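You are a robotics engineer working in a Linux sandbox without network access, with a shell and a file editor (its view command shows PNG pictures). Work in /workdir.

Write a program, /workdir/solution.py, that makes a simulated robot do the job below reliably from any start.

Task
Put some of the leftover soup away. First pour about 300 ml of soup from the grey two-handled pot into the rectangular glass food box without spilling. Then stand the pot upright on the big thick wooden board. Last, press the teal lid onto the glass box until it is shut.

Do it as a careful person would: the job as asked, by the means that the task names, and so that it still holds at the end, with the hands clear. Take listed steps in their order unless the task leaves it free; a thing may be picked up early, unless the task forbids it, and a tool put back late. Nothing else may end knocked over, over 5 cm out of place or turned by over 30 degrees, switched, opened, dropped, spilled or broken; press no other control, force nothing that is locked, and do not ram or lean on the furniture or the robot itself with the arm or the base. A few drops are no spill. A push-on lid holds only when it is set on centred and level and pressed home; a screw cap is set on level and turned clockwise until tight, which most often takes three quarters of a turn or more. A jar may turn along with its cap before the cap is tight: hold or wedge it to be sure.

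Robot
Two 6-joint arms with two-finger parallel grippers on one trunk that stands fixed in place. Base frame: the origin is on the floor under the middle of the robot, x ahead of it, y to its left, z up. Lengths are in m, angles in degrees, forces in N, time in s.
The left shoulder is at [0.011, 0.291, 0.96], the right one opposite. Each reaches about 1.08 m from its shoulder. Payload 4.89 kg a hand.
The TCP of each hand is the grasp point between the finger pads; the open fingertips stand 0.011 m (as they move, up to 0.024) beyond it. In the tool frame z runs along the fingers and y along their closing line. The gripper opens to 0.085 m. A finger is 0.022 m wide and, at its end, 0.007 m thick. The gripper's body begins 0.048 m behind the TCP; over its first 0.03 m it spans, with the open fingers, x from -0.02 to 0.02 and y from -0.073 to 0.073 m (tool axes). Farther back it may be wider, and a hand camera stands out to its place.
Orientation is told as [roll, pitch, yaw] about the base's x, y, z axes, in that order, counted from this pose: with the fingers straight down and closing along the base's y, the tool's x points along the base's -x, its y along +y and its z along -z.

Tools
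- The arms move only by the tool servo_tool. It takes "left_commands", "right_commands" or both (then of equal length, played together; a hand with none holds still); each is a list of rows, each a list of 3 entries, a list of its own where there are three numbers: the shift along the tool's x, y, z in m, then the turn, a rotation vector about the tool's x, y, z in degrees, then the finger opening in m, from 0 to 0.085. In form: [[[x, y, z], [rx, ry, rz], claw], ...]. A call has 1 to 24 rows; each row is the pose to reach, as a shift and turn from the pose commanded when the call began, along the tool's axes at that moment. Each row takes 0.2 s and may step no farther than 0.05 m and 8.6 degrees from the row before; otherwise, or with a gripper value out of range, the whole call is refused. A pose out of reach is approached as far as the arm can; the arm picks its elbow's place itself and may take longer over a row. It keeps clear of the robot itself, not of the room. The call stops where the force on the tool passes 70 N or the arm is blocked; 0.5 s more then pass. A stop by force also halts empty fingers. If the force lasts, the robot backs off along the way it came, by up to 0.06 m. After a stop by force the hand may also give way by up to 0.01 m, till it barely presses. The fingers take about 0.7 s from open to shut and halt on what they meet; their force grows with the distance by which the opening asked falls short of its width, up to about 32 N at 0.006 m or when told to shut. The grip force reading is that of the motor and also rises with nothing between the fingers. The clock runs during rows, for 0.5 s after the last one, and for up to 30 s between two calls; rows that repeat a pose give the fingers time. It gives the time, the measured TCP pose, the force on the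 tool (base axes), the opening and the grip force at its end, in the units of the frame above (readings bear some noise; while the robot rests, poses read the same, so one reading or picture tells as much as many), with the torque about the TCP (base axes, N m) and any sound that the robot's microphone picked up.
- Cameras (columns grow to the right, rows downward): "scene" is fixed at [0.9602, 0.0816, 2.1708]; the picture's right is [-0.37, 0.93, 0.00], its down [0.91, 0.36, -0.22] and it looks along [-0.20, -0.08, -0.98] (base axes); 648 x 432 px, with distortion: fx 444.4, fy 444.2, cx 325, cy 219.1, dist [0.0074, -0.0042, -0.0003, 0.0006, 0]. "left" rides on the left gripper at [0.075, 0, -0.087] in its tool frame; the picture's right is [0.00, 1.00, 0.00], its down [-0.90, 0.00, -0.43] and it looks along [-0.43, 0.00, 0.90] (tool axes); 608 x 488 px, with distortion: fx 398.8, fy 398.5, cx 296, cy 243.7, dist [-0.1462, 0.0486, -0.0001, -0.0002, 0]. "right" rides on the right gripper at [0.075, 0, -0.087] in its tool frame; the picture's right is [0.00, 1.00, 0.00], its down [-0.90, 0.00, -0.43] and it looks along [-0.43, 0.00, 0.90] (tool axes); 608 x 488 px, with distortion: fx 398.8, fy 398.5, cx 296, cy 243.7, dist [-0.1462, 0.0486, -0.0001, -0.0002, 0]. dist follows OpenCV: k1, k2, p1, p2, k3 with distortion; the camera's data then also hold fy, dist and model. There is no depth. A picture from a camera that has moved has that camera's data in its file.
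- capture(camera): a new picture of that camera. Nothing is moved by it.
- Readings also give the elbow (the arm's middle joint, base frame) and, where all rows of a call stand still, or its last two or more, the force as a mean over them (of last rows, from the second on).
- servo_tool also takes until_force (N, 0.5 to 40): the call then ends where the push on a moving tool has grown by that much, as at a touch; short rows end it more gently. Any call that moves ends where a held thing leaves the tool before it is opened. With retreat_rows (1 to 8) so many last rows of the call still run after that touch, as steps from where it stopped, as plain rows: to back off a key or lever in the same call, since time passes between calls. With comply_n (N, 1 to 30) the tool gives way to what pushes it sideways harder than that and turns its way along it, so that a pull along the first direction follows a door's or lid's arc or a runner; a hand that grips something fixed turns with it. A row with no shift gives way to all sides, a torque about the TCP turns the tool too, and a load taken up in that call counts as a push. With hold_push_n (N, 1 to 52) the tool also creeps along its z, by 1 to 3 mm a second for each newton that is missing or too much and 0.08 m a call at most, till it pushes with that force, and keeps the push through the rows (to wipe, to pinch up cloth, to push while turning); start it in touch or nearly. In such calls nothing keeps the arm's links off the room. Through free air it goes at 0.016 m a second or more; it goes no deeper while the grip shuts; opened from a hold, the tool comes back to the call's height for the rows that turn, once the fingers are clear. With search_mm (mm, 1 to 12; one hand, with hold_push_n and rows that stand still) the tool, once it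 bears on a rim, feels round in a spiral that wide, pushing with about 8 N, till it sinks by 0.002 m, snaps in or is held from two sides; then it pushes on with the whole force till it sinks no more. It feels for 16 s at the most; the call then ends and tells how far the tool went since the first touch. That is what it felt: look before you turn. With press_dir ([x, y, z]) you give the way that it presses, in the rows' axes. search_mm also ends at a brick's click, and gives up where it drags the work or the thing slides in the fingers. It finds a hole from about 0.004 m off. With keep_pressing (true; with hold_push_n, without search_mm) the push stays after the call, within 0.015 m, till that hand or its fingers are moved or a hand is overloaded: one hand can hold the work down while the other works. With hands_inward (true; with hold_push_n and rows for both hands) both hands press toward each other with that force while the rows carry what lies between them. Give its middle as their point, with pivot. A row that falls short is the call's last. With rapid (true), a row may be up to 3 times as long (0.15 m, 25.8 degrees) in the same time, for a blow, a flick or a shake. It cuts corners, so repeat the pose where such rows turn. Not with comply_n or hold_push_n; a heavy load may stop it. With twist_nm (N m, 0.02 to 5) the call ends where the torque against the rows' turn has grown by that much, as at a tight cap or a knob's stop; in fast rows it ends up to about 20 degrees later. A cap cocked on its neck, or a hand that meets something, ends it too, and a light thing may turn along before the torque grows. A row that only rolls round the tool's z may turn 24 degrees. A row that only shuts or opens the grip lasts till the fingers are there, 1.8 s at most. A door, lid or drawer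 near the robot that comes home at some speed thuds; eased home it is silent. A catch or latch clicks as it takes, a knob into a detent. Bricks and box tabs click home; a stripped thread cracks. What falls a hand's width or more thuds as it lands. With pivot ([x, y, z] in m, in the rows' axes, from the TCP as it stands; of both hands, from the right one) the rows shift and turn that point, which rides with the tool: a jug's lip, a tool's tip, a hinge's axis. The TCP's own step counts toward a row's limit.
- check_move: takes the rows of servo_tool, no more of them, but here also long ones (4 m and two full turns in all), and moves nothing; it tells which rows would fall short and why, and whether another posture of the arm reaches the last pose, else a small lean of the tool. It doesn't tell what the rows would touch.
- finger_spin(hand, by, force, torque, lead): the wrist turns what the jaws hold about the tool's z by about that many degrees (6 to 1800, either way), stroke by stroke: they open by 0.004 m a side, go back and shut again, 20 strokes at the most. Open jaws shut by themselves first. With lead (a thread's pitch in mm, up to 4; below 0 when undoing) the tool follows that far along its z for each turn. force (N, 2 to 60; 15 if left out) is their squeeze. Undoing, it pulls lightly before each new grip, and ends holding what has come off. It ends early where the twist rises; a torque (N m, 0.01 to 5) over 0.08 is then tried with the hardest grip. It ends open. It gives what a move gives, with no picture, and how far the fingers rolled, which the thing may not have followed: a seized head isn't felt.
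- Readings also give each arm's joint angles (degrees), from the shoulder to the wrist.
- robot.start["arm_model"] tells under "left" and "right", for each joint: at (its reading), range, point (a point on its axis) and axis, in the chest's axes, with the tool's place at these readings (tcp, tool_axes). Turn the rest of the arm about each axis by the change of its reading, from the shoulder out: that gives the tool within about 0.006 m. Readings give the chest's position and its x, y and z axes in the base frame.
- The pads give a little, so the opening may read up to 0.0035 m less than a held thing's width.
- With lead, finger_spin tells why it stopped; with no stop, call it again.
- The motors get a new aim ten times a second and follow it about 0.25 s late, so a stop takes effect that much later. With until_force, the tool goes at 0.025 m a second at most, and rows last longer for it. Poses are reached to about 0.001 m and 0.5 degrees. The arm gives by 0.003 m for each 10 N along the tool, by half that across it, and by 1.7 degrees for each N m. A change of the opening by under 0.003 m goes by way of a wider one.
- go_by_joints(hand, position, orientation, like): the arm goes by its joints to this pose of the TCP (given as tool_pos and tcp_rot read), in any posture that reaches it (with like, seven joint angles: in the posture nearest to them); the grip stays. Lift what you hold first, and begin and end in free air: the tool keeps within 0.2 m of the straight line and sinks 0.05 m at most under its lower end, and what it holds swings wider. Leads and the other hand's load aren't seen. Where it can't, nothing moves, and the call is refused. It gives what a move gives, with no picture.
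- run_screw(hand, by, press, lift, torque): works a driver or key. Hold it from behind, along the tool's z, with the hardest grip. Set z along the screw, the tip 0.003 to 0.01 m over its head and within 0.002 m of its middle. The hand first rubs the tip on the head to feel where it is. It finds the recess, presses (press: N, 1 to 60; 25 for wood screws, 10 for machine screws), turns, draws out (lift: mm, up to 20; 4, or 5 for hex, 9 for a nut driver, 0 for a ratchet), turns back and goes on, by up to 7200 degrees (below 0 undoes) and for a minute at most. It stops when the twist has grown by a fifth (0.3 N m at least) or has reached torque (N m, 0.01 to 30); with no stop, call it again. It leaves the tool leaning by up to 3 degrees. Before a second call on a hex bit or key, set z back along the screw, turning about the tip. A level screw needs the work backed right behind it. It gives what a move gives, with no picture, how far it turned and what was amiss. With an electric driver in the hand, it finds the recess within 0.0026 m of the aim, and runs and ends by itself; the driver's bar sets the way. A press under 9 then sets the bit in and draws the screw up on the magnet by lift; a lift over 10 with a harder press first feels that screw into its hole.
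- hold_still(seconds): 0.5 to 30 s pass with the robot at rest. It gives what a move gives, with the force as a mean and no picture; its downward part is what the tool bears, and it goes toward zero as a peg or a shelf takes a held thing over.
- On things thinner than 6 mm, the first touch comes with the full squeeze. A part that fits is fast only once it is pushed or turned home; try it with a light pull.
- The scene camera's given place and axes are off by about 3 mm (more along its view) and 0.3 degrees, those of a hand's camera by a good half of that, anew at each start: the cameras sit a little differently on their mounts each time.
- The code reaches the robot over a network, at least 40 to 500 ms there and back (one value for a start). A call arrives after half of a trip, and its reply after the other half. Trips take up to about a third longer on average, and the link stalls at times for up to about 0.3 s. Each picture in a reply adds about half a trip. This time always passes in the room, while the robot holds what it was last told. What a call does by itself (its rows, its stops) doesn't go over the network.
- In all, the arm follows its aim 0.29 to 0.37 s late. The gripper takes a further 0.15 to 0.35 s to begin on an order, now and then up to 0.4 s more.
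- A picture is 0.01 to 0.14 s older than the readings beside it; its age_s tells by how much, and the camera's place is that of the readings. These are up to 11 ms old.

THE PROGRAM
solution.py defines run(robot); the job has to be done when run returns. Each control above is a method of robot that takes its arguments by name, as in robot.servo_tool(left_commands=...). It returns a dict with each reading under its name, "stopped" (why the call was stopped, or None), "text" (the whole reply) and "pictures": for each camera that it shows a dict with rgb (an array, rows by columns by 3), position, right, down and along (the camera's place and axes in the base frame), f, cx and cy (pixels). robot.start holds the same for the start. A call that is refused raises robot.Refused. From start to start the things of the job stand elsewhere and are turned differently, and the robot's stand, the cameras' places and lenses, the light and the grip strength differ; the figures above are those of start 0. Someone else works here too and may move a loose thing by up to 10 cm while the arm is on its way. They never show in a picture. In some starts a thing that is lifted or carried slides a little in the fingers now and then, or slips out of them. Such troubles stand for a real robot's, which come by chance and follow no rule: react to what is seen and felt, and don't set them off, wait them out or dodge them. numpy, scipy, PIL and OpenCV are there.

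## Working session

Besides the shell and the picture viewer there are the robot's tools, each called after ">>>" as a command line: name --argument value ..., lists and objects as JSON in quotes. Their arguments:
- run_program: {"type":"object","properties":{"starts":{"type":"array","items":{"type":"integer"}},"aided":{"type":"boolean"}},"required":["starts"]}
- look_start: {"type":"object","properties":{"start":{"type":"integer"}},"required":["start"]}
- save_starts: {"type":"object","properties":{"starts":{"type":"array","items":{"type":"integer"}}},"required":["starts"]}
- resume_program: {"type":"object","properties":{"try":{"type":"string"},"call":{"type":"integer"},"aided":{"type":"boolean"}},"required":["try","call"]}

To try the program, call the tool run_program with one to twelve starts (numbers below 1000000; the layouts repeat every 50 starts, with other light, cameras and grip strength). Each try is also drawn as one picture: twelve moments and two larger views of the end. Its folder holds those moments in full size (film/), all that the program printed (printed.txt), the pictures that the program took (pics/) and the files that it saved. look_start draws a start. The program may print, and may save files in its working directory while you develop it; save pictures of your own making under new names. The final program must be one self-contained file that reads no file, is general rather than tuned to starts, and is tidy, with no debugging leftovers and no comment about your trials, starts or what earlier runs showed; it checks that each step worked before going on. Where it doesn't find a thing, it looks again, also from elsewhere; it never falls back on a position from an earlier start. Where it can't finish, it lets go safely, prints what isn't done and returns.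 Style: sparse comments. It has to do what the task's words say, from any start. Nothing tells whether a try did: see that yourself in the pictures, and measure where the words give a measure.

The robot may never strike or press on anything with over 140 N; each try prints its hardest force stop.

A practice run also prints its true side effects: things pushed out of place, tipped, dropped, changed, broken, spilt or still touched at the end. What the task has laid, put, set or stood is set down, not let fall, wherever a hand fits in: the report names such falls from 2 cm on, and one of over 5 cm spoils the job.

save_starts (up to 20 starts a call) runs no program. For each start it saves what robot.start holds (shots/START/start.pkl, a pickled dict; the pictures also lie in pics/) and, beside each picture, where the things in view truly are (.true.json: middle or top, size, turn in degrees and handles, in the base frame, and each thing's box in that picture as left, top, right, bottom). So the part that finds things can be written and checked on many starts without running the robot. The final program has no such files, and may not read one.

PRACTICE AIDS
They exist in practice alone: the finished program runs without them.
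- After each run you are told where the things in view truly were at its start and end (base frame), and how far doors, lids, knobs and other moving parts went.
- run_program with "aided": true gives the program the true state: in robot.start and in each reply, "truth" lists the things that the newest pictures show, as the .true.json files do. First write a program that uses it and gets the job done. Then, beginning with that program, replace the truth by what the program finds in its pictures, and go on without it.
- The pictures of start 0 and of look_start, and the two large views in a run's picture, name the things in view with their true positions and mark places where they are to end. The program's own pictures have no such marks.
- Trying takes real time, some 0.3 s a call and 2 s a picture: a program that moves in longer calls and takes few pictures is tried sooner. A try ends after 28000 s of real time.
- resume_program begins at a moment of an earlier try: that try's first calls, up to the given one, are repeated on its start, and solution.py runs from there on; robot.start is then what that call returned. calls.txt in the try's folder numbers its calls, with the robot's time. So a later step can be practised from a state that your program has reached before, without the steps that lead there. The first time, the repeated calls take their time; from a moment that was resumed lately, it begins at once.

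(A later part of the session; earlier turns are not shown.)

View /workdir/dev/m.png

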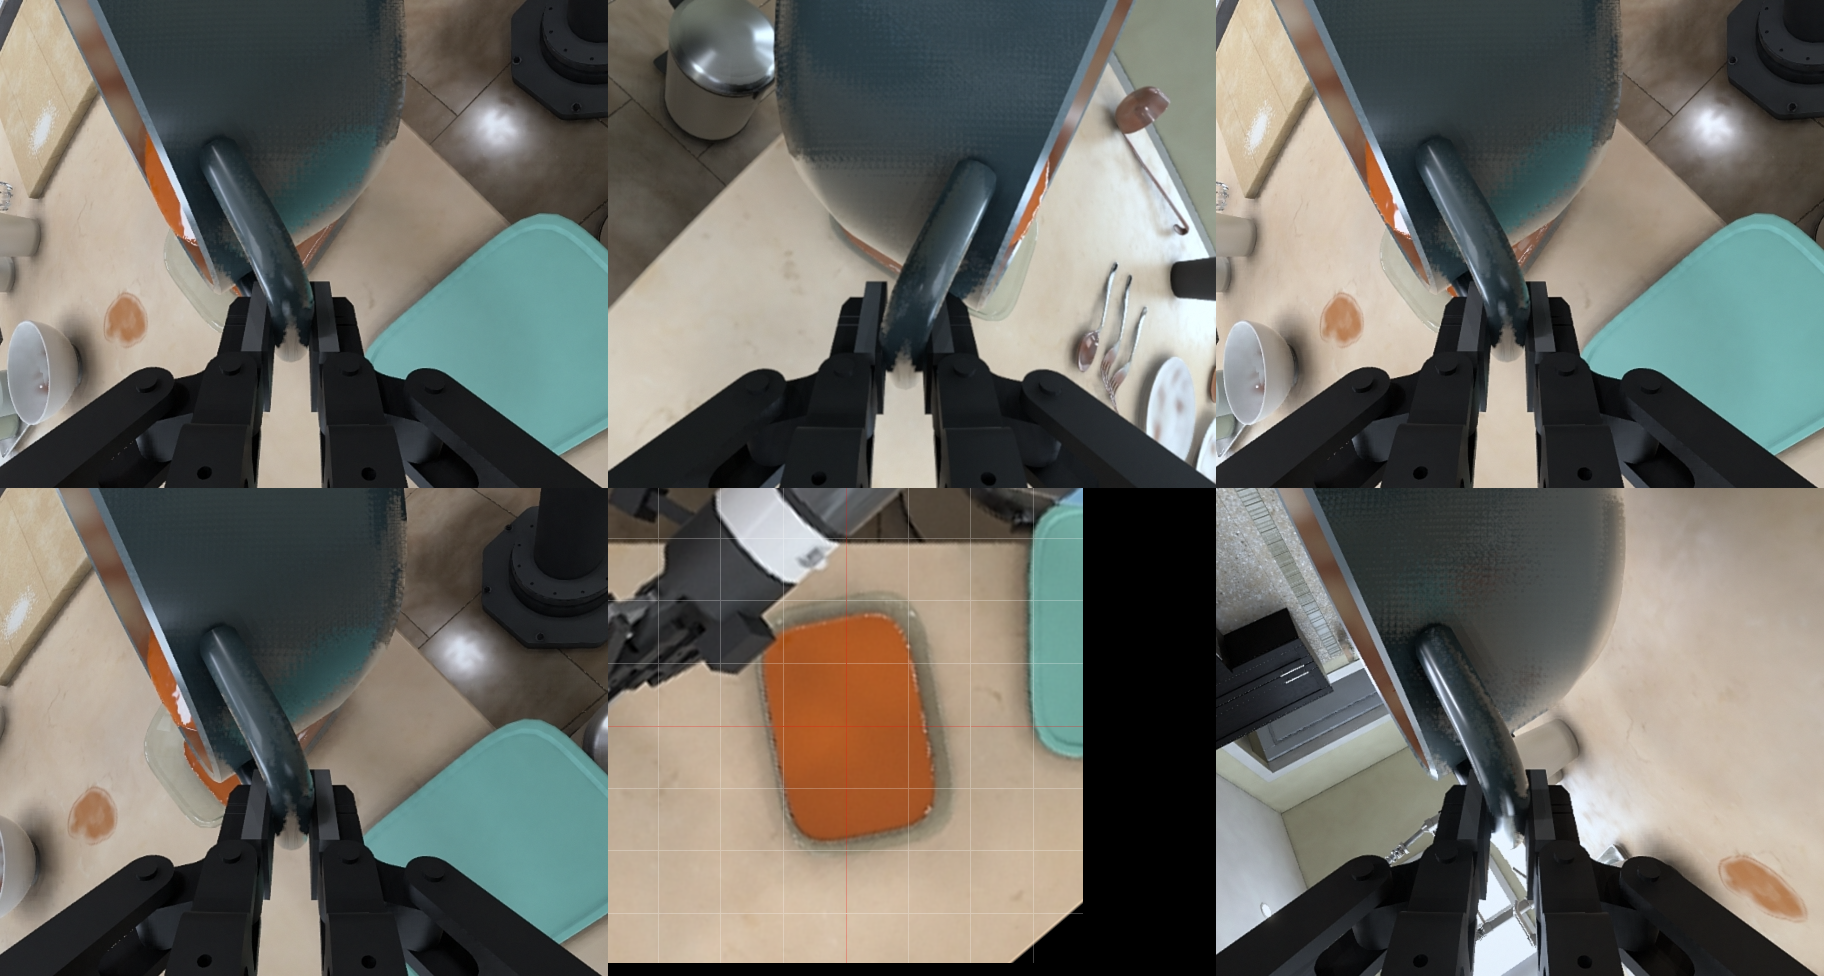

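```bash
cd /workdir && ls -la . src dev runs | head -120 && cat src/a_geom.py src/b_vision.py
```

```text
.:
total 76
drwxr-xr-x  8 agent agent  4096 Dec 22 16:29 .
drwxr-xr-x 22 root  root   4096 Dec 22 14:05 ..
drwxr-xr-x  2 agent agent  4096 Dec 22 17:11 dev
drwxr-xr-x  2 agent agent  4096 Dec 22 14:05 pics
drwxr-xr-x 25 agent agent  4096 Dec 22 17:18 runs
drwxr-xr-x 42 agent agent  4096 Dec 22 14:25 shots
-rw-r--r--  1 agent agent 42111 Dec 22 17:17 solution.py
drwxr-xr-x  2 agent agent  4096 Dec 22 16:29 src
drwxr-xr-x  3 agent agent  4096 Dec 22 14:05 start0

dev:
total 11480
drwxr-xr-x 2 agent agent    4096 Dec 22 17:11 .
drwxr-xr-x 8 agent agent    4096 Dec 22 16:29 ..
-rw-r--r-- 1 agent agent    1008 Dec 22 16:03 cues.py
-rw-r--r-- 1 agent agent    3863 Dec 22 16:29 dbg.py
-rw-r--r-- 1 agent agent     938 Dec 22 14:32 e1.py
-rw-r--r-- 1 agent agent    1374 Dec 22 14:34 e2.py
-rw-r--r-- 1 agent agent    1475 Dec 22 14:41 e3.py
-rw-r--r-- 1 agent agent    1937 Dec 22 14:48 e4.py
-rw-r--r-- 1 agent agent    1996 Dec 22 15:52 e5.py
-rw-r--r-- 1 agent agent     891 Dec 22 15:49 e6.py
-rw-r--r-- 1 agent agent     880 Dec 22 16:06 e7.py
-rw-r--r-- 1 agent agent    2038 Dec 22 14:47 feas.py
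-rw-r--r-- 1 agent agent    1005 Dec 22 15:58 feat.py
-rw-r--r-- 1 agent agent    5178 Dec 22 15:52 lib0.py
-rw-r--r-- 1 agent agent 2240249 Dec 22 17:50 m.png
-rw-r--r-- 1 agent agent 3657675 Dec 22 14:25 m0.png
-rw-r--r-- 1 agent agent 3641951 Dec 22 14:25 m1.png
-rw-r--r-- 1 agent agent 2125181 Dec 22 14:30 m2.png
-rw-r--r-- 1 agent agent     422 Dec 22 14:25 mont.py
-rw-r--r-- 1 agent agent     459 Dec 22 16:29 run_pot.py
-rw-r--r-- 1 agent agent    1354 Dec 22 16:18 tp.py
-rw-r--r-- 1 agent agent    1078 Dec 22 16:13 tv.py
-rw-r--r-- 1 agent agent    1099 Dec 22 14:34 vis0.py
-rw-r--r-- 1 agent agent    1177 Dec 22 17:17 x1.py

runs:
total 100
drwxr-xr-x 25 agent agent 4096 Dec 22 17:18 .
drwxr-xr-x  8 agent agent 4096 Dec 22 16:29 ..
drwxr-xr-x  4 agent agent 4096 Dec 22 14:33 003_start1
drwxr-xr-x  4 agent agent 4096 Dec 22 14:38 004_start1
drwxr-xr-x  4 agent agent 4096 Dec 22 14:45 005_start1
drwxr-xr-x  4 agent agent 4096 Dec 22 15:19 006_start1
drwxr-xr-x  4 agent agent 4096 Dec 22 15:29 007_start1
drwxr-xr-x  4 agent agent 4096 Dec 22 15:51 008_start1
drwxr-xr-x  4 agent agent 4096 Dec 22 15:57 009_start1
drwxr-xr-x  4 agent agent 4096 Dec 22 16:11 010_start13
drwxr-xr-x  4 agent agent 4096 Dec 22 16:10 010_start15
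drwxr-xr-x  4 agent agent 4096 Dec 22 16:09 010_start16
drwxr-xr-x  4 agent agent 4096 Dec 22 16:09 010_start17
drwxr-xr-x  4 agent agent 4096 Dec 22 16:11 010_start19
drwxr-xr-x  4 agent agent 4096 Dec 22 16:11 010_start24
drwxr-xr-x  4 agent agent 4096 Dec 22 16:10 010_start26
drwxr-xr-x  4 agent agent 4096 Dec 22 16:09 010_start27
drwxr-xr-x  4 agent agent 4096 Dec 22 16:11 010_start3
drwxr-xr-x  4 agent agent 4096 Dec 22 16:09 010_start34
drwxr-xr-x  4 agent agent 4096 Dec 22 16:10 010_start36
drwxr-xr-x  4 agent agent 4096 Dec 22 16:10 010_start5
drwxr-xr-x  4 agent agent 4096 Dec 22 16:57 011_start2
drwxr-xr-x  4 agent agent 4096 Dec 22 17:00 011_start3
drwxr-xr-x  4 agent agent 4096 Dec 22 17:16 012_start2
drwxr-xr-x  4 agent agent 4096 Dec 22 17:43 013_start2

src:
total 52
drwxr-xr-x 2 agent agent 4096 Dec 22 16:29 .
drwxr-xr-x 8 agent agent 4096 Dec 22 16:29 ..
-rw-r--r-- 1 agent agent 2481 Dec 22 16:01 a_geom.py
-rw-r--r-- 1 agent agent 9654 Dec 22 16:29 b_vision.py
-rw-r--r-- 1 agent agent 7096 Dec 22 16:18 c_arms.py
-rw-r--r-- 1 agent agent 7663 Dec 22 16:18 d_plan.py
-rw-r--r-- 1 agent agent 3176 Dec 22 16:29 e_eyes.py
-rw-r--r-- 1 agent agent 7001 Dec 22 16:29 f_pot.py
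"""Pour 300 ml of soup into the glass box, stand the pot on the board, press the lid on."""
import itertools

import cv2
import numpy as np
from scipy.spatial.transform import Rotation

HANDS = ("left", "right")
SIDE = {"left": 1, "right": -1}
X, Y, Z = np.eye(3)
FINGERS_DOWN = np.diag([-1.0, 1.0, -1.0])

COUNTER_Z = 0.92
POT_RADIUS, POT_FOOT_RADIUS = 0.121, 0.112
HANDLE_REACH, HANDLE_HEIGHT, RIM_OVER_HANDLE = 0.158, 0.088, 0.010
BOX_HALF, BOX_HEIGHT = (0.097, 0.067), 0.059
LID_HALF, LID_HALF_THICK = (0.102, 0.0705), 0.005
BOARD_HALF, BOARD_TOP = (0.21, 0.188), 0.042
FINGERTIP = 0.024


class Failure(Exception):
    pass


def unit(v):
    v = np.asarray(v, float)
    return v / np.linalg.norm(v, axis=-1, keepdims=True)


def shift(x=0.0, y=0.0, z=0.0):
    T = np.eye(4)
    T[:3, 3] = x, y, z
    return T


def turn(axis, degrees):
    T = np.eye(4)
    T[:3, :3] = Rotation.from_rotvec(unit(axis) * np.radians(degrees)).as_matrix()
    return T


def pose(position, rotation):
    T = shift(*position)
    T[:3, :3] = rotation
    return T


def flat(x, y, z, yaw):
    return shift(x, y, z) @ turn(Z, yaw)


def aimed(position, z, y):
    z = unit(z)
    y = unit(y - z * np.dot(y, z))
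    return pose(position, np.column_stack([np.cross(y, z), y, z]))


def yaw_of(T):
    return np.degrees(np.arctan2(T[1, 0], T[0, 0]))


def place(T, points):
    return np.asarray(points) @ np.swapaxes(T[..., :3, :3], -1, -2) + T[..., None, :3, 3]


def apart(A, B):
    angle = Rotation.from_matrix(A[:3, :3].T @ B[:3, :3]).magnitude()
    return np.linalg.norm(A[:3, 3] - B[:3, 3]), np.degrees(angle)


def blend(A, B, s):
    w = Rotation.from_matrix(A[:3, :3].T @ B[:3, :3]).as_rotvec()
    return pose((1 - s) * A[:3, 3] + s * B[:3, 3], A[:3, :3] @ Rotation.from_rotvec(s * w).as_matrix())


def like_turned(T, other):
    """Of the two half turns of a symmetric thing, the one nearer to the other pose."""
    return T if T[:3, 0] @ other[:3, 0] >= 0 else T @ turn(Z, 180)


def differs(A, B, metres, degrees):
    distance, angle = apart(like_turned(A, B), B)
    return distance > metres or angle > degrees


def ramp(value, low, high):
    return np.clip((value - low) / (high - low), 0, 1)


def outline(half, power, z=0.0, count=96):
    t = (np.arange(count) + 0.5) * 2 * np.pi / count
    c, s = np.cos(t), np.sin(t)
    r = (np.abs(c) ** power + np.abs(s) ** power) ** (-1 / power)
    return np.column_stack([half[0] * r * c, half[1] * r * s, np.full(count, z)])


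# ---------------------------------------------------------------- vision

class Shape:
    """A thing as its top and bottom outlines, the colour cue that fills it and the least contrast of a true fit."""

    def __init__(self, name, cue, least, height, top, bottom=None, wires=None):
        self.name, self.cue, self.least, self.height, self.top, self.wires = name, cue, least, height, top, wires
        self.bottom = top if bottom is None else bottom


def handle_wires():
    half = np.array([[0.036, 0.130, -0.003], [0.035, 0.138, -0.002], [0.033, 0.147, -0.001], [0.028, 0.155, 0],
                     [0.020, 0.158, 0], [0.012, 0.158, 0], [0.004, 0.158, 0]])
    one = np.vstack([half, half[::-1] * [-1, 1, 1]])
    return np.stack([one, one * [-1, -1, 1]])


POT = Shape("pot", "soup", 0.33, HANDLE_HEIGHT, outline((0.1165, 0.1165), 2, RIM_OVER_HANDLE), wires=handle_wires())
EMPTY_BOX = Shape("glass box", "glass", 0.18, BOX_HEIGHT, outline(BOX_HALF, 5), outline((0.087, 0.059), 5, -BOX_HEIGHT))
FILLED_BOX = Shape("glass box", "soup", 0.3, BOX_HEIGHT, outline((0.085, 0.057), 5, -0.038), outline((0.083, 0.055), 5, -0.054))
LID = Shape("lid", "teal", 0.33, LID_HALF_THICK, outline(LID_HALF, 5, 0.004), outline(LID_HALF, 5, -LID_HALF_THICK))
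BOARD = Shape("board", "wood", 0.14, 0.025, outline(BOARD_HALF, 40))
WORK_AREA = np.stack(np.meshgrid(np.arange(0.40, 1.30, 0.005), np.arange(-0.90, 0.85, 0.005), indexing="ij"), -1)


def at_height(xy, z):
    return np.concatenate([xy, np.full(xy.shape[:-1] + (1,), z)], -1)


class View:
    """A picture as colour cues relative to the counter's own colour. NaN marks what can't be judged."""

    def __init__(self, picture, correction=0.0):
        self.picture = picture
        self.eye = np.asarray(picture["position"], float) + correction
        rgb = cv2.GaussianBlur(picture["rgb"].astype(np.float32), (0, 0), 0.7)
        red, green, blue = np.log(rgb + 4).transpose(2, 0, 1)
        layers = [green - red, green - blue, blue, rgb[..., 0]]
        g, y, v, r = (self.sample(layer, at_height(WORK_AREA[45:130, 130:290], COUNTER_Z)) for layer in layers)
        plain = (np.abs(g + 0.11) < 0.15) & (np.abs(y - 0.17) < 0.18) & (v > 3.9)

        def usual(values, where, default):
            return np.median(values[where]) if where.sum() > 150 else default

        clipped = (rgb[..., 0] > 248) & (rgb[..., 1] > 205)
        g = np.where(clipped, 0, layers[0] - usual(g, plain & (r < 248), -0.12))
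        y = layers[1] - usual(y, plain & (r < 248), 0.16)
        v = layers[2] - usual(v, plain, 4.9)
        self.greenness, self.lightness = g, v
        teal = ramp(g, 0.15, 0.45) * ramp(y, -0.32, -0.24) * ramp(v, -1.1, -0.8)

        def unless(mask, cue):
            return np.where(cv2.dilate(mask.astype(np.uint8), np.ones((3, 3), np.uint8)) > 0, np.nan, cue)

        self.cues = {
            "soup": ramp(-g, 0.10, 0.38),
            "wire": ramp(g, 0.08, 0.25) * ramp(-v, 0.0, 0.3),
            "teal": teal,
            "glass": unless((g > 0.14) | (g < -0.07) | (v < -0.6) | (y < -0.1),
                            np.where(clipped, 0.6 * ramp(-v, 0.0, 0.15), ramp(g, -0.02, 0.07))),
            "wood": unless((g > 0.08) | (g < -0.16) | (v < -0.9), ramp(y, 0.01, 0.09) * ramp(v, -0.5, -0.35)),
        }

    def pixels(self, points):
        p = self.picture
        d = points - self.eye
        depth = d @ p["along"]
        depth = np.where(depth > 0.02, depth, np.nan)
        x, y = d @ p["right"] / depth, d @ p["down"] / depth
        k1, k2, p1, p2, k3 = p["dist"]
        r2 = x * x + y * y
        gain = np.where(r2 < 2.2, 1 + r2 * (k1 + r2 * (k2 + r2 * k3)), np.nan)
        return np.stack([p["cx"] + p["f"] * (x * gain + 2 * p1 * x * y + p2 * (r2 + 2 * x * x)),
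                         p["cy"] + p["fy"] * (y * gain + p1 * (r2 + 2 * y * y) + 2 * p2 * x * y)], -1)

    @staticmethod
    def read(image, uv):
        rows = np.nan_to_num(uv, nan=-9.0).astype(np.float32).reshape(-1, uv.shape[-2], 2)
        values = cv2.remap(np.ascontiguousarray(image, np.float32), rows, None, cv2.INTER_LINEAR, borderValue=np.nan)
        return values.reshape(uv.shape[:-1])

    def sample(self, image, points):
        return self.read(image, self.pixels(points))

    def across(self, image, curve, offsets):
        """Values beside a curve, at offsets in pixels; positive is outside of a counter-clockwise one."""
        uv = self.pixels(curve)
        step = unit(np.gradient(uv, axis=-2) + 1e-9)
        normal = np.stack([-step[..., 1], step[..., 0]], -1)
        return np.stack([self.read(image, uv + d * normal) for d in offsets])

    def match(self, shape, poses, width):
        """Edge contrast along the silhouette, for each pose: its sum and the share that could be judged."""
        top, bottom = place(poses, shape.top), place(poses, shape.bottom)
        scale = self.picture["f"] / np.linalg.norm(top[0].mean(0) - self.eye)
        offsets = max(width * scale, 2.0) * np.array([0.2, 0.6, 1.0])
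        wall = np.cross(np.gradient(top, axis=-2), top - bottom)
        wall_seen = ((self.eye - top) * wall).sum(-1) > 0
        image = self.cues[shape.cue]
        contrast = [(self.across(image, c, -offsets) - self.across(image, c, offsets)).mean(0) for c in (top, bottom)]
        contrast = np.where(wall_seen, contrast[1], contrast[0])
        score, share = np.nan_to_num(contrast).mean(-1), np.isfinite(contrast).mean(-1)
        if shape.wires is not None:
            score = 0.75 * score + 0.25 * self.wire_match(shape, poses, 0.0055 * scale)
        return score, share

    def wire_match(self, shape, poses, radius):
        offsets = radius * np.array([-0.6, 0, 0.6, -1.9, 1.9])
        values = self.across(self.cues["wire"], place(poses[:, None], shape.wires), offsets)
        return np.nan_to_num(values[:3].mean(0) - values[3:].mean(0)).mean((-1, -2))


def nudged(T, steps):
    out = np.repeat(T[None], len(steps), 0)
    out[:, :3, :3] = Rotation.from_rotvec(np.outer(np.radians(steps[:, 2]), Z)).as_matrix() @ T[:3, :3]
    out[:, :2, 3] += steps[:, :2]
    return out


def refine(views, shape, guess, widths=(0.012, 0.004)):
    """Shift and turn a pose till its outline fits the views best. Gives the pose and its contrast in each view."""
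    moves = np.array(list(itertools.product((0, -1, 1), repeat=3))) * [1, 1, 57 / np.abs(shape.top).max()]
    best = guess
    for width in widths:
        step = width / 2
        for _ in range(40):
            poses = nudged(best, step * moves)
            scores = np.mean([view.match(shape, poses, width)[0] for view in views], 0)
            best = poses[scores.argmax()]
            if scores.argmax() == 0:
                step /= 2
                if step < width / 20:
                    break
    return best, np.array([view.match(shape, best[None], widths[-1])[0][0] for view in views])


def search(views, shape, near=None, within=0.16):
    """Template search over the counter, or near a pose and at its height, then a fit of the outline."""
    z = COUNTER_Z + shape.height if near is None else near[2, 3]
    level = z + (shape.top[0, 2] + shape.bottom[0, 2]) / 2
    layers = np.stack([view.sample(view.cues[shape.cue], at_height(WORK_AREA, level)) for view in views])
    known = np.isfinite(layers).sum(0).astype(np.float32)
    total = np.nansum(layers, 0).astype(np.float32)
    radius = int(np.linalg.norm(shape.top[:, :2], axis=1).max() / 0.005) + 8
    allowed = (WORK_AREA[..., 0] > 0.5) & (WORK_AREA[..., 0] < 1.1) & (np.abs(WORK_AREA[..., 1]) < 0.7)
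    if near is not None:
        allowed &= np.linalg.norm(WORK_AREA - near[:2, 3], axis=-1) < within

    def mean_under(kernel):
        sums = [cv2.filter2D(layer, -1, kernel / kernel.sum(), borderType=cv2.BORDER_CONSTANT) for layer in (total, known)]
        return sums[0] / (sums[1] + 0.02), np.minimum(sums[1], 1)

    found = []
    for yaw in range(0, 180 if shape.wires is None else 1, 6):
        corners = place(turn(Z, yaw), shape.top)[:, 1::-1] / 0.005 + radius
        inside = cv2.fillPoly(np.zeros((2 * radius + 1,) * 2, np.float32), [np.round(corners * 16).astype(np.int32)], 1, shift=4)
        wide, close = (cv2.dilate(inside, cv2.getStructuringElement(cv2.MORPH_ELLIPSE, (n, n))) for n in (13, 5))
        (inner, inner_share), (outer, outer_share) = mean_under(inside), mean_under(wide - close)
        score = (inner - outer) * inner_share * outer_share * allowed
        cell = np.unravel_index(score.argmax(), score.shape)
        found.append((score[cell], flat(*WORK_AREA[cell], z, yaw)))
    guesses = []
    for _, T in sorted(found, key=lambda f: -f[0]):
        if len(guesses) < 3 and all(differs(T, other, 0.03, 15) for other in guesses):
            guesses.append(T)
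    if shape.wires is not None:
        centred = refine(views, Shape(shape.name, shape.cue, shape.least, shape.height, shape.top), guesses[0])[0]
        turned = nudged(centred, np.outer(np.arange(0, 180, 2.0), Z))
        guesses = [turned[np.sum([view.match(shape, turned, 0.004)[0] for view in views], 0).argmax()]]
    return max((refine(views, shape, T) for T in guesses), key=lambda fit: fit[1].sum())


def counter_edge(view, y_from, y_to):
    """The x of the counter's front edge, where its plain colour begins."""
    xs, ys = np.arange(0.42, 0.72, 0.001), np.linspace(y_from, y_to, 60)
    plain = ramp(view.lightness, -0.5, -0.15) * ramp(view.greenness, 0.14, 0.08)
    rows = view.sample(plain, at_height(np.stack(np.meshgrid(xs, ys, indexing="ij"), -1), COUNTER_Z))
    rise = np.nan_to_num(rows[6:] - rows[:-6]).mean(1)
    return xs[3 + cv2.GaussianBlur(rise, (0, 0), 2).argmax()]
```

```bash
cd /workdir && cat src/c_arms.py src/d_plan.py
```

```text
# ---------------------------------------------------------------- arms

ARM_BASE = np.array([0.06, -0.42, 0.96])
UPPER_ARM, FOREARM, WRIST_SIDE, WRIST_LINK, WRIST_TO_TCP = 0.425, 0.392, 0.134, 0.1, 0.242
JOINT_LOW, JOINT_HIGH = np.array([[-170, -95, -90, -66, -150, -175], [170, 112, 158, 273, 150, 175]])
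CAMERA = pose([0.075, 0, -0.087], np.column_stack([Y, [-0.9029, 0, -0.43], [-0.43, 0, 0.9029]]))
FULLY_OPEN = 0.085


def mirrored(x, y, z):
    return [[a * x, b * y, z] for a in (-1, 1) for b in (-1, 1)]


FINGER_HULL = np.array(mirrored(0.011, 0.022, 0.022) + mirrored(0.011, 0.033, -0.015))
BODY_HULL = np.array(mirrored(0.02, 0.052, -0.048) + mirrored(0.02, 0.067, -0.08) + mirrored(0.035, 0.035, -0.11)
                     + mirrored(0.035, 0.035, -0.17) + [[0.1, y, z] for y in (-0.025, 0.025) for z in (-0.07, -0.115)])


class Posture:
    """Inverse kinematics for any array of tool poses. Room is the margin to reach and joint limits, in m."""

    def __init__(self, hand, T, flipped=False):
        T = np.asarray(T)
        mirror = np.array([1, -SIDE[hand], 1])
        x, z, tcp = (T[..., :3, k] * mirror for k in (0, 2, 3))
        wrist = tcp - WRIST_TO_TCP * z - ARM_BASE
        spread = np.hypot(wrist[..., 0], wrist[..., 1])
        q1 = np.arctan2(wrist[..., 1], wrist[..., 0]) - np.arcsin(np.minimum(WRIST_SIDE / spread, 1))
        ahead = np.stack([np.cos(q1), np.sin(q1), 0 * q1], -1)
        aside = np.cross(Z, ahead)
        cos5 = np.clip((z * aside).sum(-1), -1 + 1e-9, 1 - 1e-9)
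        q5 = np.arccos(cos5) * np.where(flipped, -1, 1)
        link = np.cross((z - aside * cos5[..., None]) / np.sin(q5)[..., None], aside)
        knuckle = wrist - WRIST_LINK * link
        out, up = (knuckle * ahead).sum(-1), knuckle[..., 2]
        reach = np.hypot(out, up)
        q3 = np.arccos(np.clip((reach ** 2 - UPPER_ARM ** 2 - FOREARM ** 2) / (2 * UPPER_ARM * FOREARM), -1, 1))
        q2 = np.arctan2(out, up) - np.arctan2(FOREARM * np.sin(q3), UPPER_ARM + FOREARM * np.cos(q3))
        q4 = q2 + q3 - np.arctan2(-link[..., 2], (link * ahead).sum(-1))
        q6 = np.arctan2(-(x * np.cross(z, link)).sum(-1), -(x * link).sum(-1))
        q = np.degrees(np.stack([q1, q2, q3, q4, q5, q6], -1))
        q[..., 3] = (q[..., 3] + 76) % 360 - 76
        spare_angle = np.minimum(np.minimum(q - JOINT_LOW, JOINT_HIGH - q).min(-1), np.abs(q[..., 4]) - 8)
        elbow = UPPER_ARM * (np.sin(q2)[..., None] * ahead + np.cos(q2)[..., None] * Z)
        self.angles = q
        self.room = np.minimum(UPPER_ARM + FOREARM - reach, spare_angle / 250)
        self.wrist_above = link[..., 2] < 0
        self.joints = (np.stack([elbow, knuckle - WRIST_SIDE * aside, knuckle, wrist, tcp - ARM_BASE], -2) + ARM_BASE) * mirror

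    def line(self):
        shares = np.linspace(0, 1, 6)[:, None, None]
        return ((1 - shares) * self.joints[:-1] + shares * self.joints[1:]).reshape(-1, 3)

    def is_smooth(self):
        return self.room.min() > 0 and np.abs(np.diff(self.angles, axis=0)).max(initial=0) < 30


def eased(start, goal, step, angle):
    """Poses that leave and arrive gently, at most a step and an angle apart."""
    distance, degrees = apart(start, goal)
    count = int(np.ceil(np.pi / 2 * max(distance / step, degrees / angle, 1)))
    return [blend(start, goal, (1 - np.cos(np.pi * k / count)) / 2) for k in range(1, count + 1)]


class Arms:
    def __init__(self, robot):
        self.robot, self.reading = robot, dict(robot.start)
        self.aim = {hand: self.pose(hand) for hand in HANDS}
        self.opening = {hand: float(np.clip(self.width(hand), 0, FULLY_OPEN)) for hand in HANDS}

    def pose(self, hand):
        rotation = Rotation.from_euler("xyz", self.reading[hand + "_tcp_rot"], degrees=True).as_matrix()
        return pose(self.reading[hand + "_tool_pos"], rotation @ FINGERS_DOWN)

    def width(self, hand):
        return self.reading[hand + "_grip_width"]

    def force(self, hand):
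        return np.array(self.reading[hand + "_contact_force"], float)

    def is_flipped(self, hand):
        return self.reading[hand + "_joint angles"][5] < 0

    def posture(self, hand):
        return Posture(hand, self.aim[hand], self.is_flipped(hand))

    def note(self, reply, hands):
        self.reading.update(reply)
        short = [hand for hand in hands if any(key.startswith(hand + " hand out of reach") for key in reply)]
        for hand in hands if reply["stopped"] else short:
            self.aim[hand] = self.pose(hand)
        return not reply["stopped"] and not short

    def follow(self, paths, **options):
        """Play a list of poses for each hand, one pose a row. False if a stop or the reach ended it."""
        for first in range(0, len(next(iter(paths.values()))), 24):
            commands = {}
            for hand, path in paths.items():
                rows = np.linalg.inv(self.aim[hand]) @ np.array(path[first:first + 24])
                turns = Rotation.from_matrix(rows[:, :3, :3]).as_rotvec(degrees=True)
                commands[hand + "_commands"] = [[row[:3, 3].tolist(), w.tolist(), self.opening[hand]] for row, w in zip(rows, turns)]
            reply = self.robot.servo_tool(**commands, **options)
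            self.aim.update({hand: path[first:first + 24][-1] for hand, path in paths.items()})
            if not self.note(reply, paths):
                return False
        return True

    def move(self, goals, step=0.045, angle=8.0, **options):
        paths = {hand: eased(self.aim[hand], goal, step, angle) for hand, goal in goals.items()}
        count = max(map(len, paths.values()))
        return self.follow({hand: path + path[-1:] * (count - len(path)) for hand, path in paths.items()}, **options)

    def move_by(self, hands, offset, **options):
        return self.move({hand: shift(*offset) @ self.aim[hand] for hand in hands}, **options)

    def travel(self, hand, goal, flipped=False):
        """Through free air: straight where the posture allows it, else by the joints."""
        if flipped == self.is_flipped(hand) and Posture(hand, eased(self.aim[hand], goal, 0.045, 8.0), flipped).is_smooth():
            if self.move({hand: goal}):
                return True
        like = np.insert(Posture(hand, goal, flipped).angles, 2, 0.0)
        orientation = Rotation.from_matrix(goal[:3, :3] @ FINGERS_DOWN).as_euler("xyz", degrees=True)
        try:
            reply = self.robot.go_by_joints(hand=hand, position=goal[:3, 3].tolist(), orientation=orientation.tolist(), like=like.tolist())
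        except self.robot.Refused:
            return False
        self.aim[hand] = goal
        return self.note(reply, [hand]) and flipped == self.is_flipped(hand)

    def set_fingers(self, hands, opening):
        self.opening.update(dict.fromkeys(hands, opening))
        self.follow({hand: [self.aim[hand]] for hand in hands})

    def loads(self, seconds):
        """What each hand bears, as a mean over a rest."""
        self.reading.update(self.robot.hold_still(seconds=seconds))
        return {hand: -self.reading[hand + "_mean force"][2] for hand in HANDS}


# ---------------------------------------------------------------- planning

CARRY_Z = COUNTER_Z + BOX_HEIGHT + 0.156
STAND_Z = COUNTER_Z + BOARD_TOP + HANDLE_HEIGHT
STEEPEST_POUR = 62.0
DRAG_PIVOT = 0.055
ENOUGH_ROOM = 0.012


class Solid:
    """A rounded block that stands on the counter."""

    def __init__(self, T, half, rounding, top):
        self.T, self.half, self.rounding, self.top = T, np.array(half), rounding, top

    def beside(self, points):
        d = np.abs((points[..., :2] - self.T[:2, 3]) @ self.T[:2, :2]) - self.half + self.rounding
        return np.linalg.norm(np.maximum(d, 0), axis=-1) + np.minimum(d.max(-1), 0) - self.rounding

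    def gap(self, points):
        return np.maximum(self.beside(points), points[..., 2] - self.top)


def counter_solid(edge):
    return Solid(shift(edge + 1), (1, 2), 0, COUNTER_Z)


def box_solid(box):
    return Solid(box, BOX_HALF, 0.025, box[2, 3])


def board_solid(board):
    return Solid(board, BOARD_HALF, 0, COUNTER_Z + BOARD_TOP)


def pot_solid(pot):
    return Solid(pot, (POT_RADIUS, POT_RADIUS), POT_RADIUS, pot[2, 3] + RIM_OVER_HANDLE)


def room_for(hand, T, solids=(), flipped=False, hull=np.vstack([FINGER_HULL, BODY_HULL])):
    """The least margin, in m, to the arm's limits and to the solids."""
    posture = Posture(hand, T, flipped)
    room = posture.room
    for solid in solids:
        room = np.minimum(room, solid.gap(place(np.asarray(T), hull)).min(-1))
        room = np.minimum(room, solid.gap(posture.joints[..., 1:4, :]).min(-1) - 0.058)
    return room


def view_poses(hand, target, distance, lowest):
    """Reachable tool poses whose camera sees the target past the fingers, the steepest view first."""
    toward = np.degrees(np.arctan2(target[1] + SIDE[hand] * ARM_BASE[1], target[0] - ARM_BASE[0]))
    poses = []
    for slant, swing, roll in itertools.product(range(15, 60, 5), (0, -25, 25), (0, 140, -140)):
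        sight = shift(*target) @ turn(Z, toward + swing) @ turn(Y, -slant) @ shift(0, 0, distance)
        camera = sight @ pose([0, 0, 0], np.column_stack([Y, X, -Z])) @ turn(Z, roll) @ turn(X, -8)
        poses.append((slant + 0.2 * abs(swing) + 0.1 * abs(roll), camera @ np.linalg.inv(CAMERA)))
    poses = np.array([T for _, T in sorted(poses, key=lambda p: p[0])])
    return poses[(Posture(hand, poses).room > ENOUGH_ROOM) & (poses[:, 2, 3] > lowest)]


def facing_ahead(T):
    return like_turned(T, np.eye(4))


def handle_grip(hand, slant, slope):
    """The tool in the pot's frame: from outside and behind, one finger under the handle and one over it."""
    s, a = SIDE[hand], np.radians(slant)
    level = aimed([0, 0, 0], [np.sin(a), -s * np.cos(a), 0], -s * Z)
    return shift(-0.004, s * HANDLE_REACH) @ turn(X, s * slope) @ level


HANDLE_GRIPS = [{hand: handle_grip(hand, slant, slope) for hand in HANDS}
                for slant, slope in ((35, 32), (45, 30), (35, 40), (22, 34), (45, 40))]


def carry_room(grips, pots, solids=()):
    return np.minimum(*(room_for(hand, np.asarray(pots) @ grips[hand], solids) for hand in HANDS))


def pouring(box, heading, tilt):
    """The pot's pose with its lip a little short of the middle of the box."""
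    across = np.radians(heading - yaw_of(box))
    to_wall = 1 / np.hypot(np.cos(across) / BOX_HALF[0], np.sin(across) / BOX_HALF[1])
    lip = POT_RADIUS * np.cos(np.radians(tilt)) + RIM_OVER_HANDLE * np.sin(np.radians(tilt))
    return flat(*box[:2, 3], CARRY_Z, heading) @ shift(-lip - 0.3 * to_wall) @ turn(Y, tilt)


def plan_pour(grips, box):
    headings = np.arange(-40, 41, 5)
    pots = [[pouring(box, heading, tilt) for tilt in (0, 30, 48, STEEPEST_POUR)] for heading in headings]
    room = carry_room(grips, pots).min(1)
    best = (np.minimum(room, 0.05) - 1e-4 * np.abs(headings)).argmax()
    return headings[best], room[best]


def plan_stand(grips, board):
    """The reachable place that lies deepest inside the board."""
    spots = place(board, at_height(np.stack(np.meshgrid(*2 * [np.arange(-0.12, 0.121, 0.01)]), -1).reshape(-1, 2), 0))
    depth = -board_solid(board).beside(spots)
    spots, depth = spots[depth > 0.085], depth[depth > 0.085]
    pots = np.array([[flat(x, y, STAND_Z, yaw) for yaw in range(-20, 41, 10)] for x, y, _ in spots])
    room = np.minimum(*(carry_room(grips, shift(z=lift) @ pots) for lift in (-0.025, 0.025)))
    worth = np.minimum(room + 0.5 * np.minimum(depth - 0.125, 0)[:, None], ENOUGH_ROOM)
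    best = np.unravel_index((worth + 0.02 * depth[:, None] + 0.005 * room).argmax(), room.shape)
    return pots[best], worth[best]


def pick_room(grips, pots, solids):
    pots = np.asarray(pots)
    before = {hand: grip @ shift(z=-0.06) for hand, grip in grips.items()}
    return np.min([carry_room(grips, pots, solids), carry_room(before, pots, solids),
                   carry_room(grips, shift(z=CARRY_Z - COUNTER_Z - HANDLE_HEIGHT) @ pots)], 0)


def plan_drag(pot, solids, edge, later_room):
    """Turn and shift the pot by one handle. It swings about a point beyond its middle, and can be pulled or pushed
    along the handles. Gives the hand, its poses and the room that the carry will have afterwards."""
    near = 1 if pot[0, 1] < 0 else -1
    start = np.degrees(np.arctan2(near * pot[1, 1], near * pot[0, 1])) % 360
    ends = np.concatenate([np.arange(60, 131, 10), np.arange(230, 301, 10)])
    end, pull, drift, last = np.array(list(itertools.product(
        ends, (-0.03, 0, 0.03, 0.06, 0.09, 0.12), (-0.05, -0.025, 0, 0.025, 0.05), (-0.03, 0, 0.03, 0.06)))).T
    phase = np.diff(np.clip(np.arange(21)[:, None] - [0, 4, 17], 0, [4, 13, 3]) / [4, 13, 3], axis=0, prepend=0)
    swing = np.radians(end - start)[:, None] * phase[:, 1]
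    angle = np.radians(start) + swing.cumsum(1)
    outward = pull[:, None] * phase[:, 0] + drift[:, None] * np.abs(swing) + last[:, None] * phase[:, 2]
    way = np.stack([np.cos(angle - swing / 2), np.sin(angle - swing / 2), 0 * angle], -1)
    centres = pot[:3, 3] + (outward[..., None] * way + DRAG_PIVOT * swing[..., None] * np.cross(Z, way)).cumsum(1)
    frames = np.tile(np.eye(4), angle.shape + (1, 1))
    frames[..., :3, :3] = Rotation.from_rotvec(angle.reshape(-1, 1) * Z).as_matrix().reshape(angle.shape + (3, 3))
    frames[..., :3, 3] = centres

    gaps = [solid.beside(centres) - POT_RADIUS for solid in solids] + [centres[..., 0] - edge - 0.09]
    crowding = sum(np.maximum(np.minimum(gap[:, :1], 0.025) - gap, 0).max(1) for gap in gaps)
    pushing = np.maximum(-outward, 0).sum(1)
    effort = 0.02 * np.abs(outward).sum(1) + 0.05 * pushing + 0.001 * np.abs(swing).sum(1)
    results = frames[:, -1] @ turn(Z, -90)
    results[results[:, 0, 0] < 0] @= turn(Z, 180)
    afterwards = np.max([np.minimum(pick_room(grips, results, solids), room + 0.02) for grips, room in zip(HANDLE_GRIPS, later_room)], 0)
    worth = np.minimum(afterwards, 0.03) - 2 * crowding - effort
    shortlist = np.argsort(-worth)[:60]
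    options = []
    for hand, lean, roll in itertools.product(HANDS, (0, -20, 20), (90, -90)):
        tools = frames[shortlist] @ shift(HANDLE_REACH, 0, 0.004) @ turn(X, lean) @ turn(Y, 10) @ turn(Z, roll) @ pose([0, 0, 0], FINGERS_DOWN)
        lifted = shift(z=0.09) @ tools[:, [0, -1]]
        posture = Posture(hand, tools)
        room = np.minimum(posture.room.min(1), Posture(hand, lifted).room.min(1))
        room -= np.abs(np.diff(posture.angles, axis=1)).max((1, 2)) > 40
        total = worth[shortlist] + 10 * np.minimum(room - 0.005, 0) - 1e-4 * abs(lean)
        best = total.argmax()
        options.append((total[best], hand, tools[best], results[shortlist[best]]))
    return max(options, key=lambda option: option[0])
```

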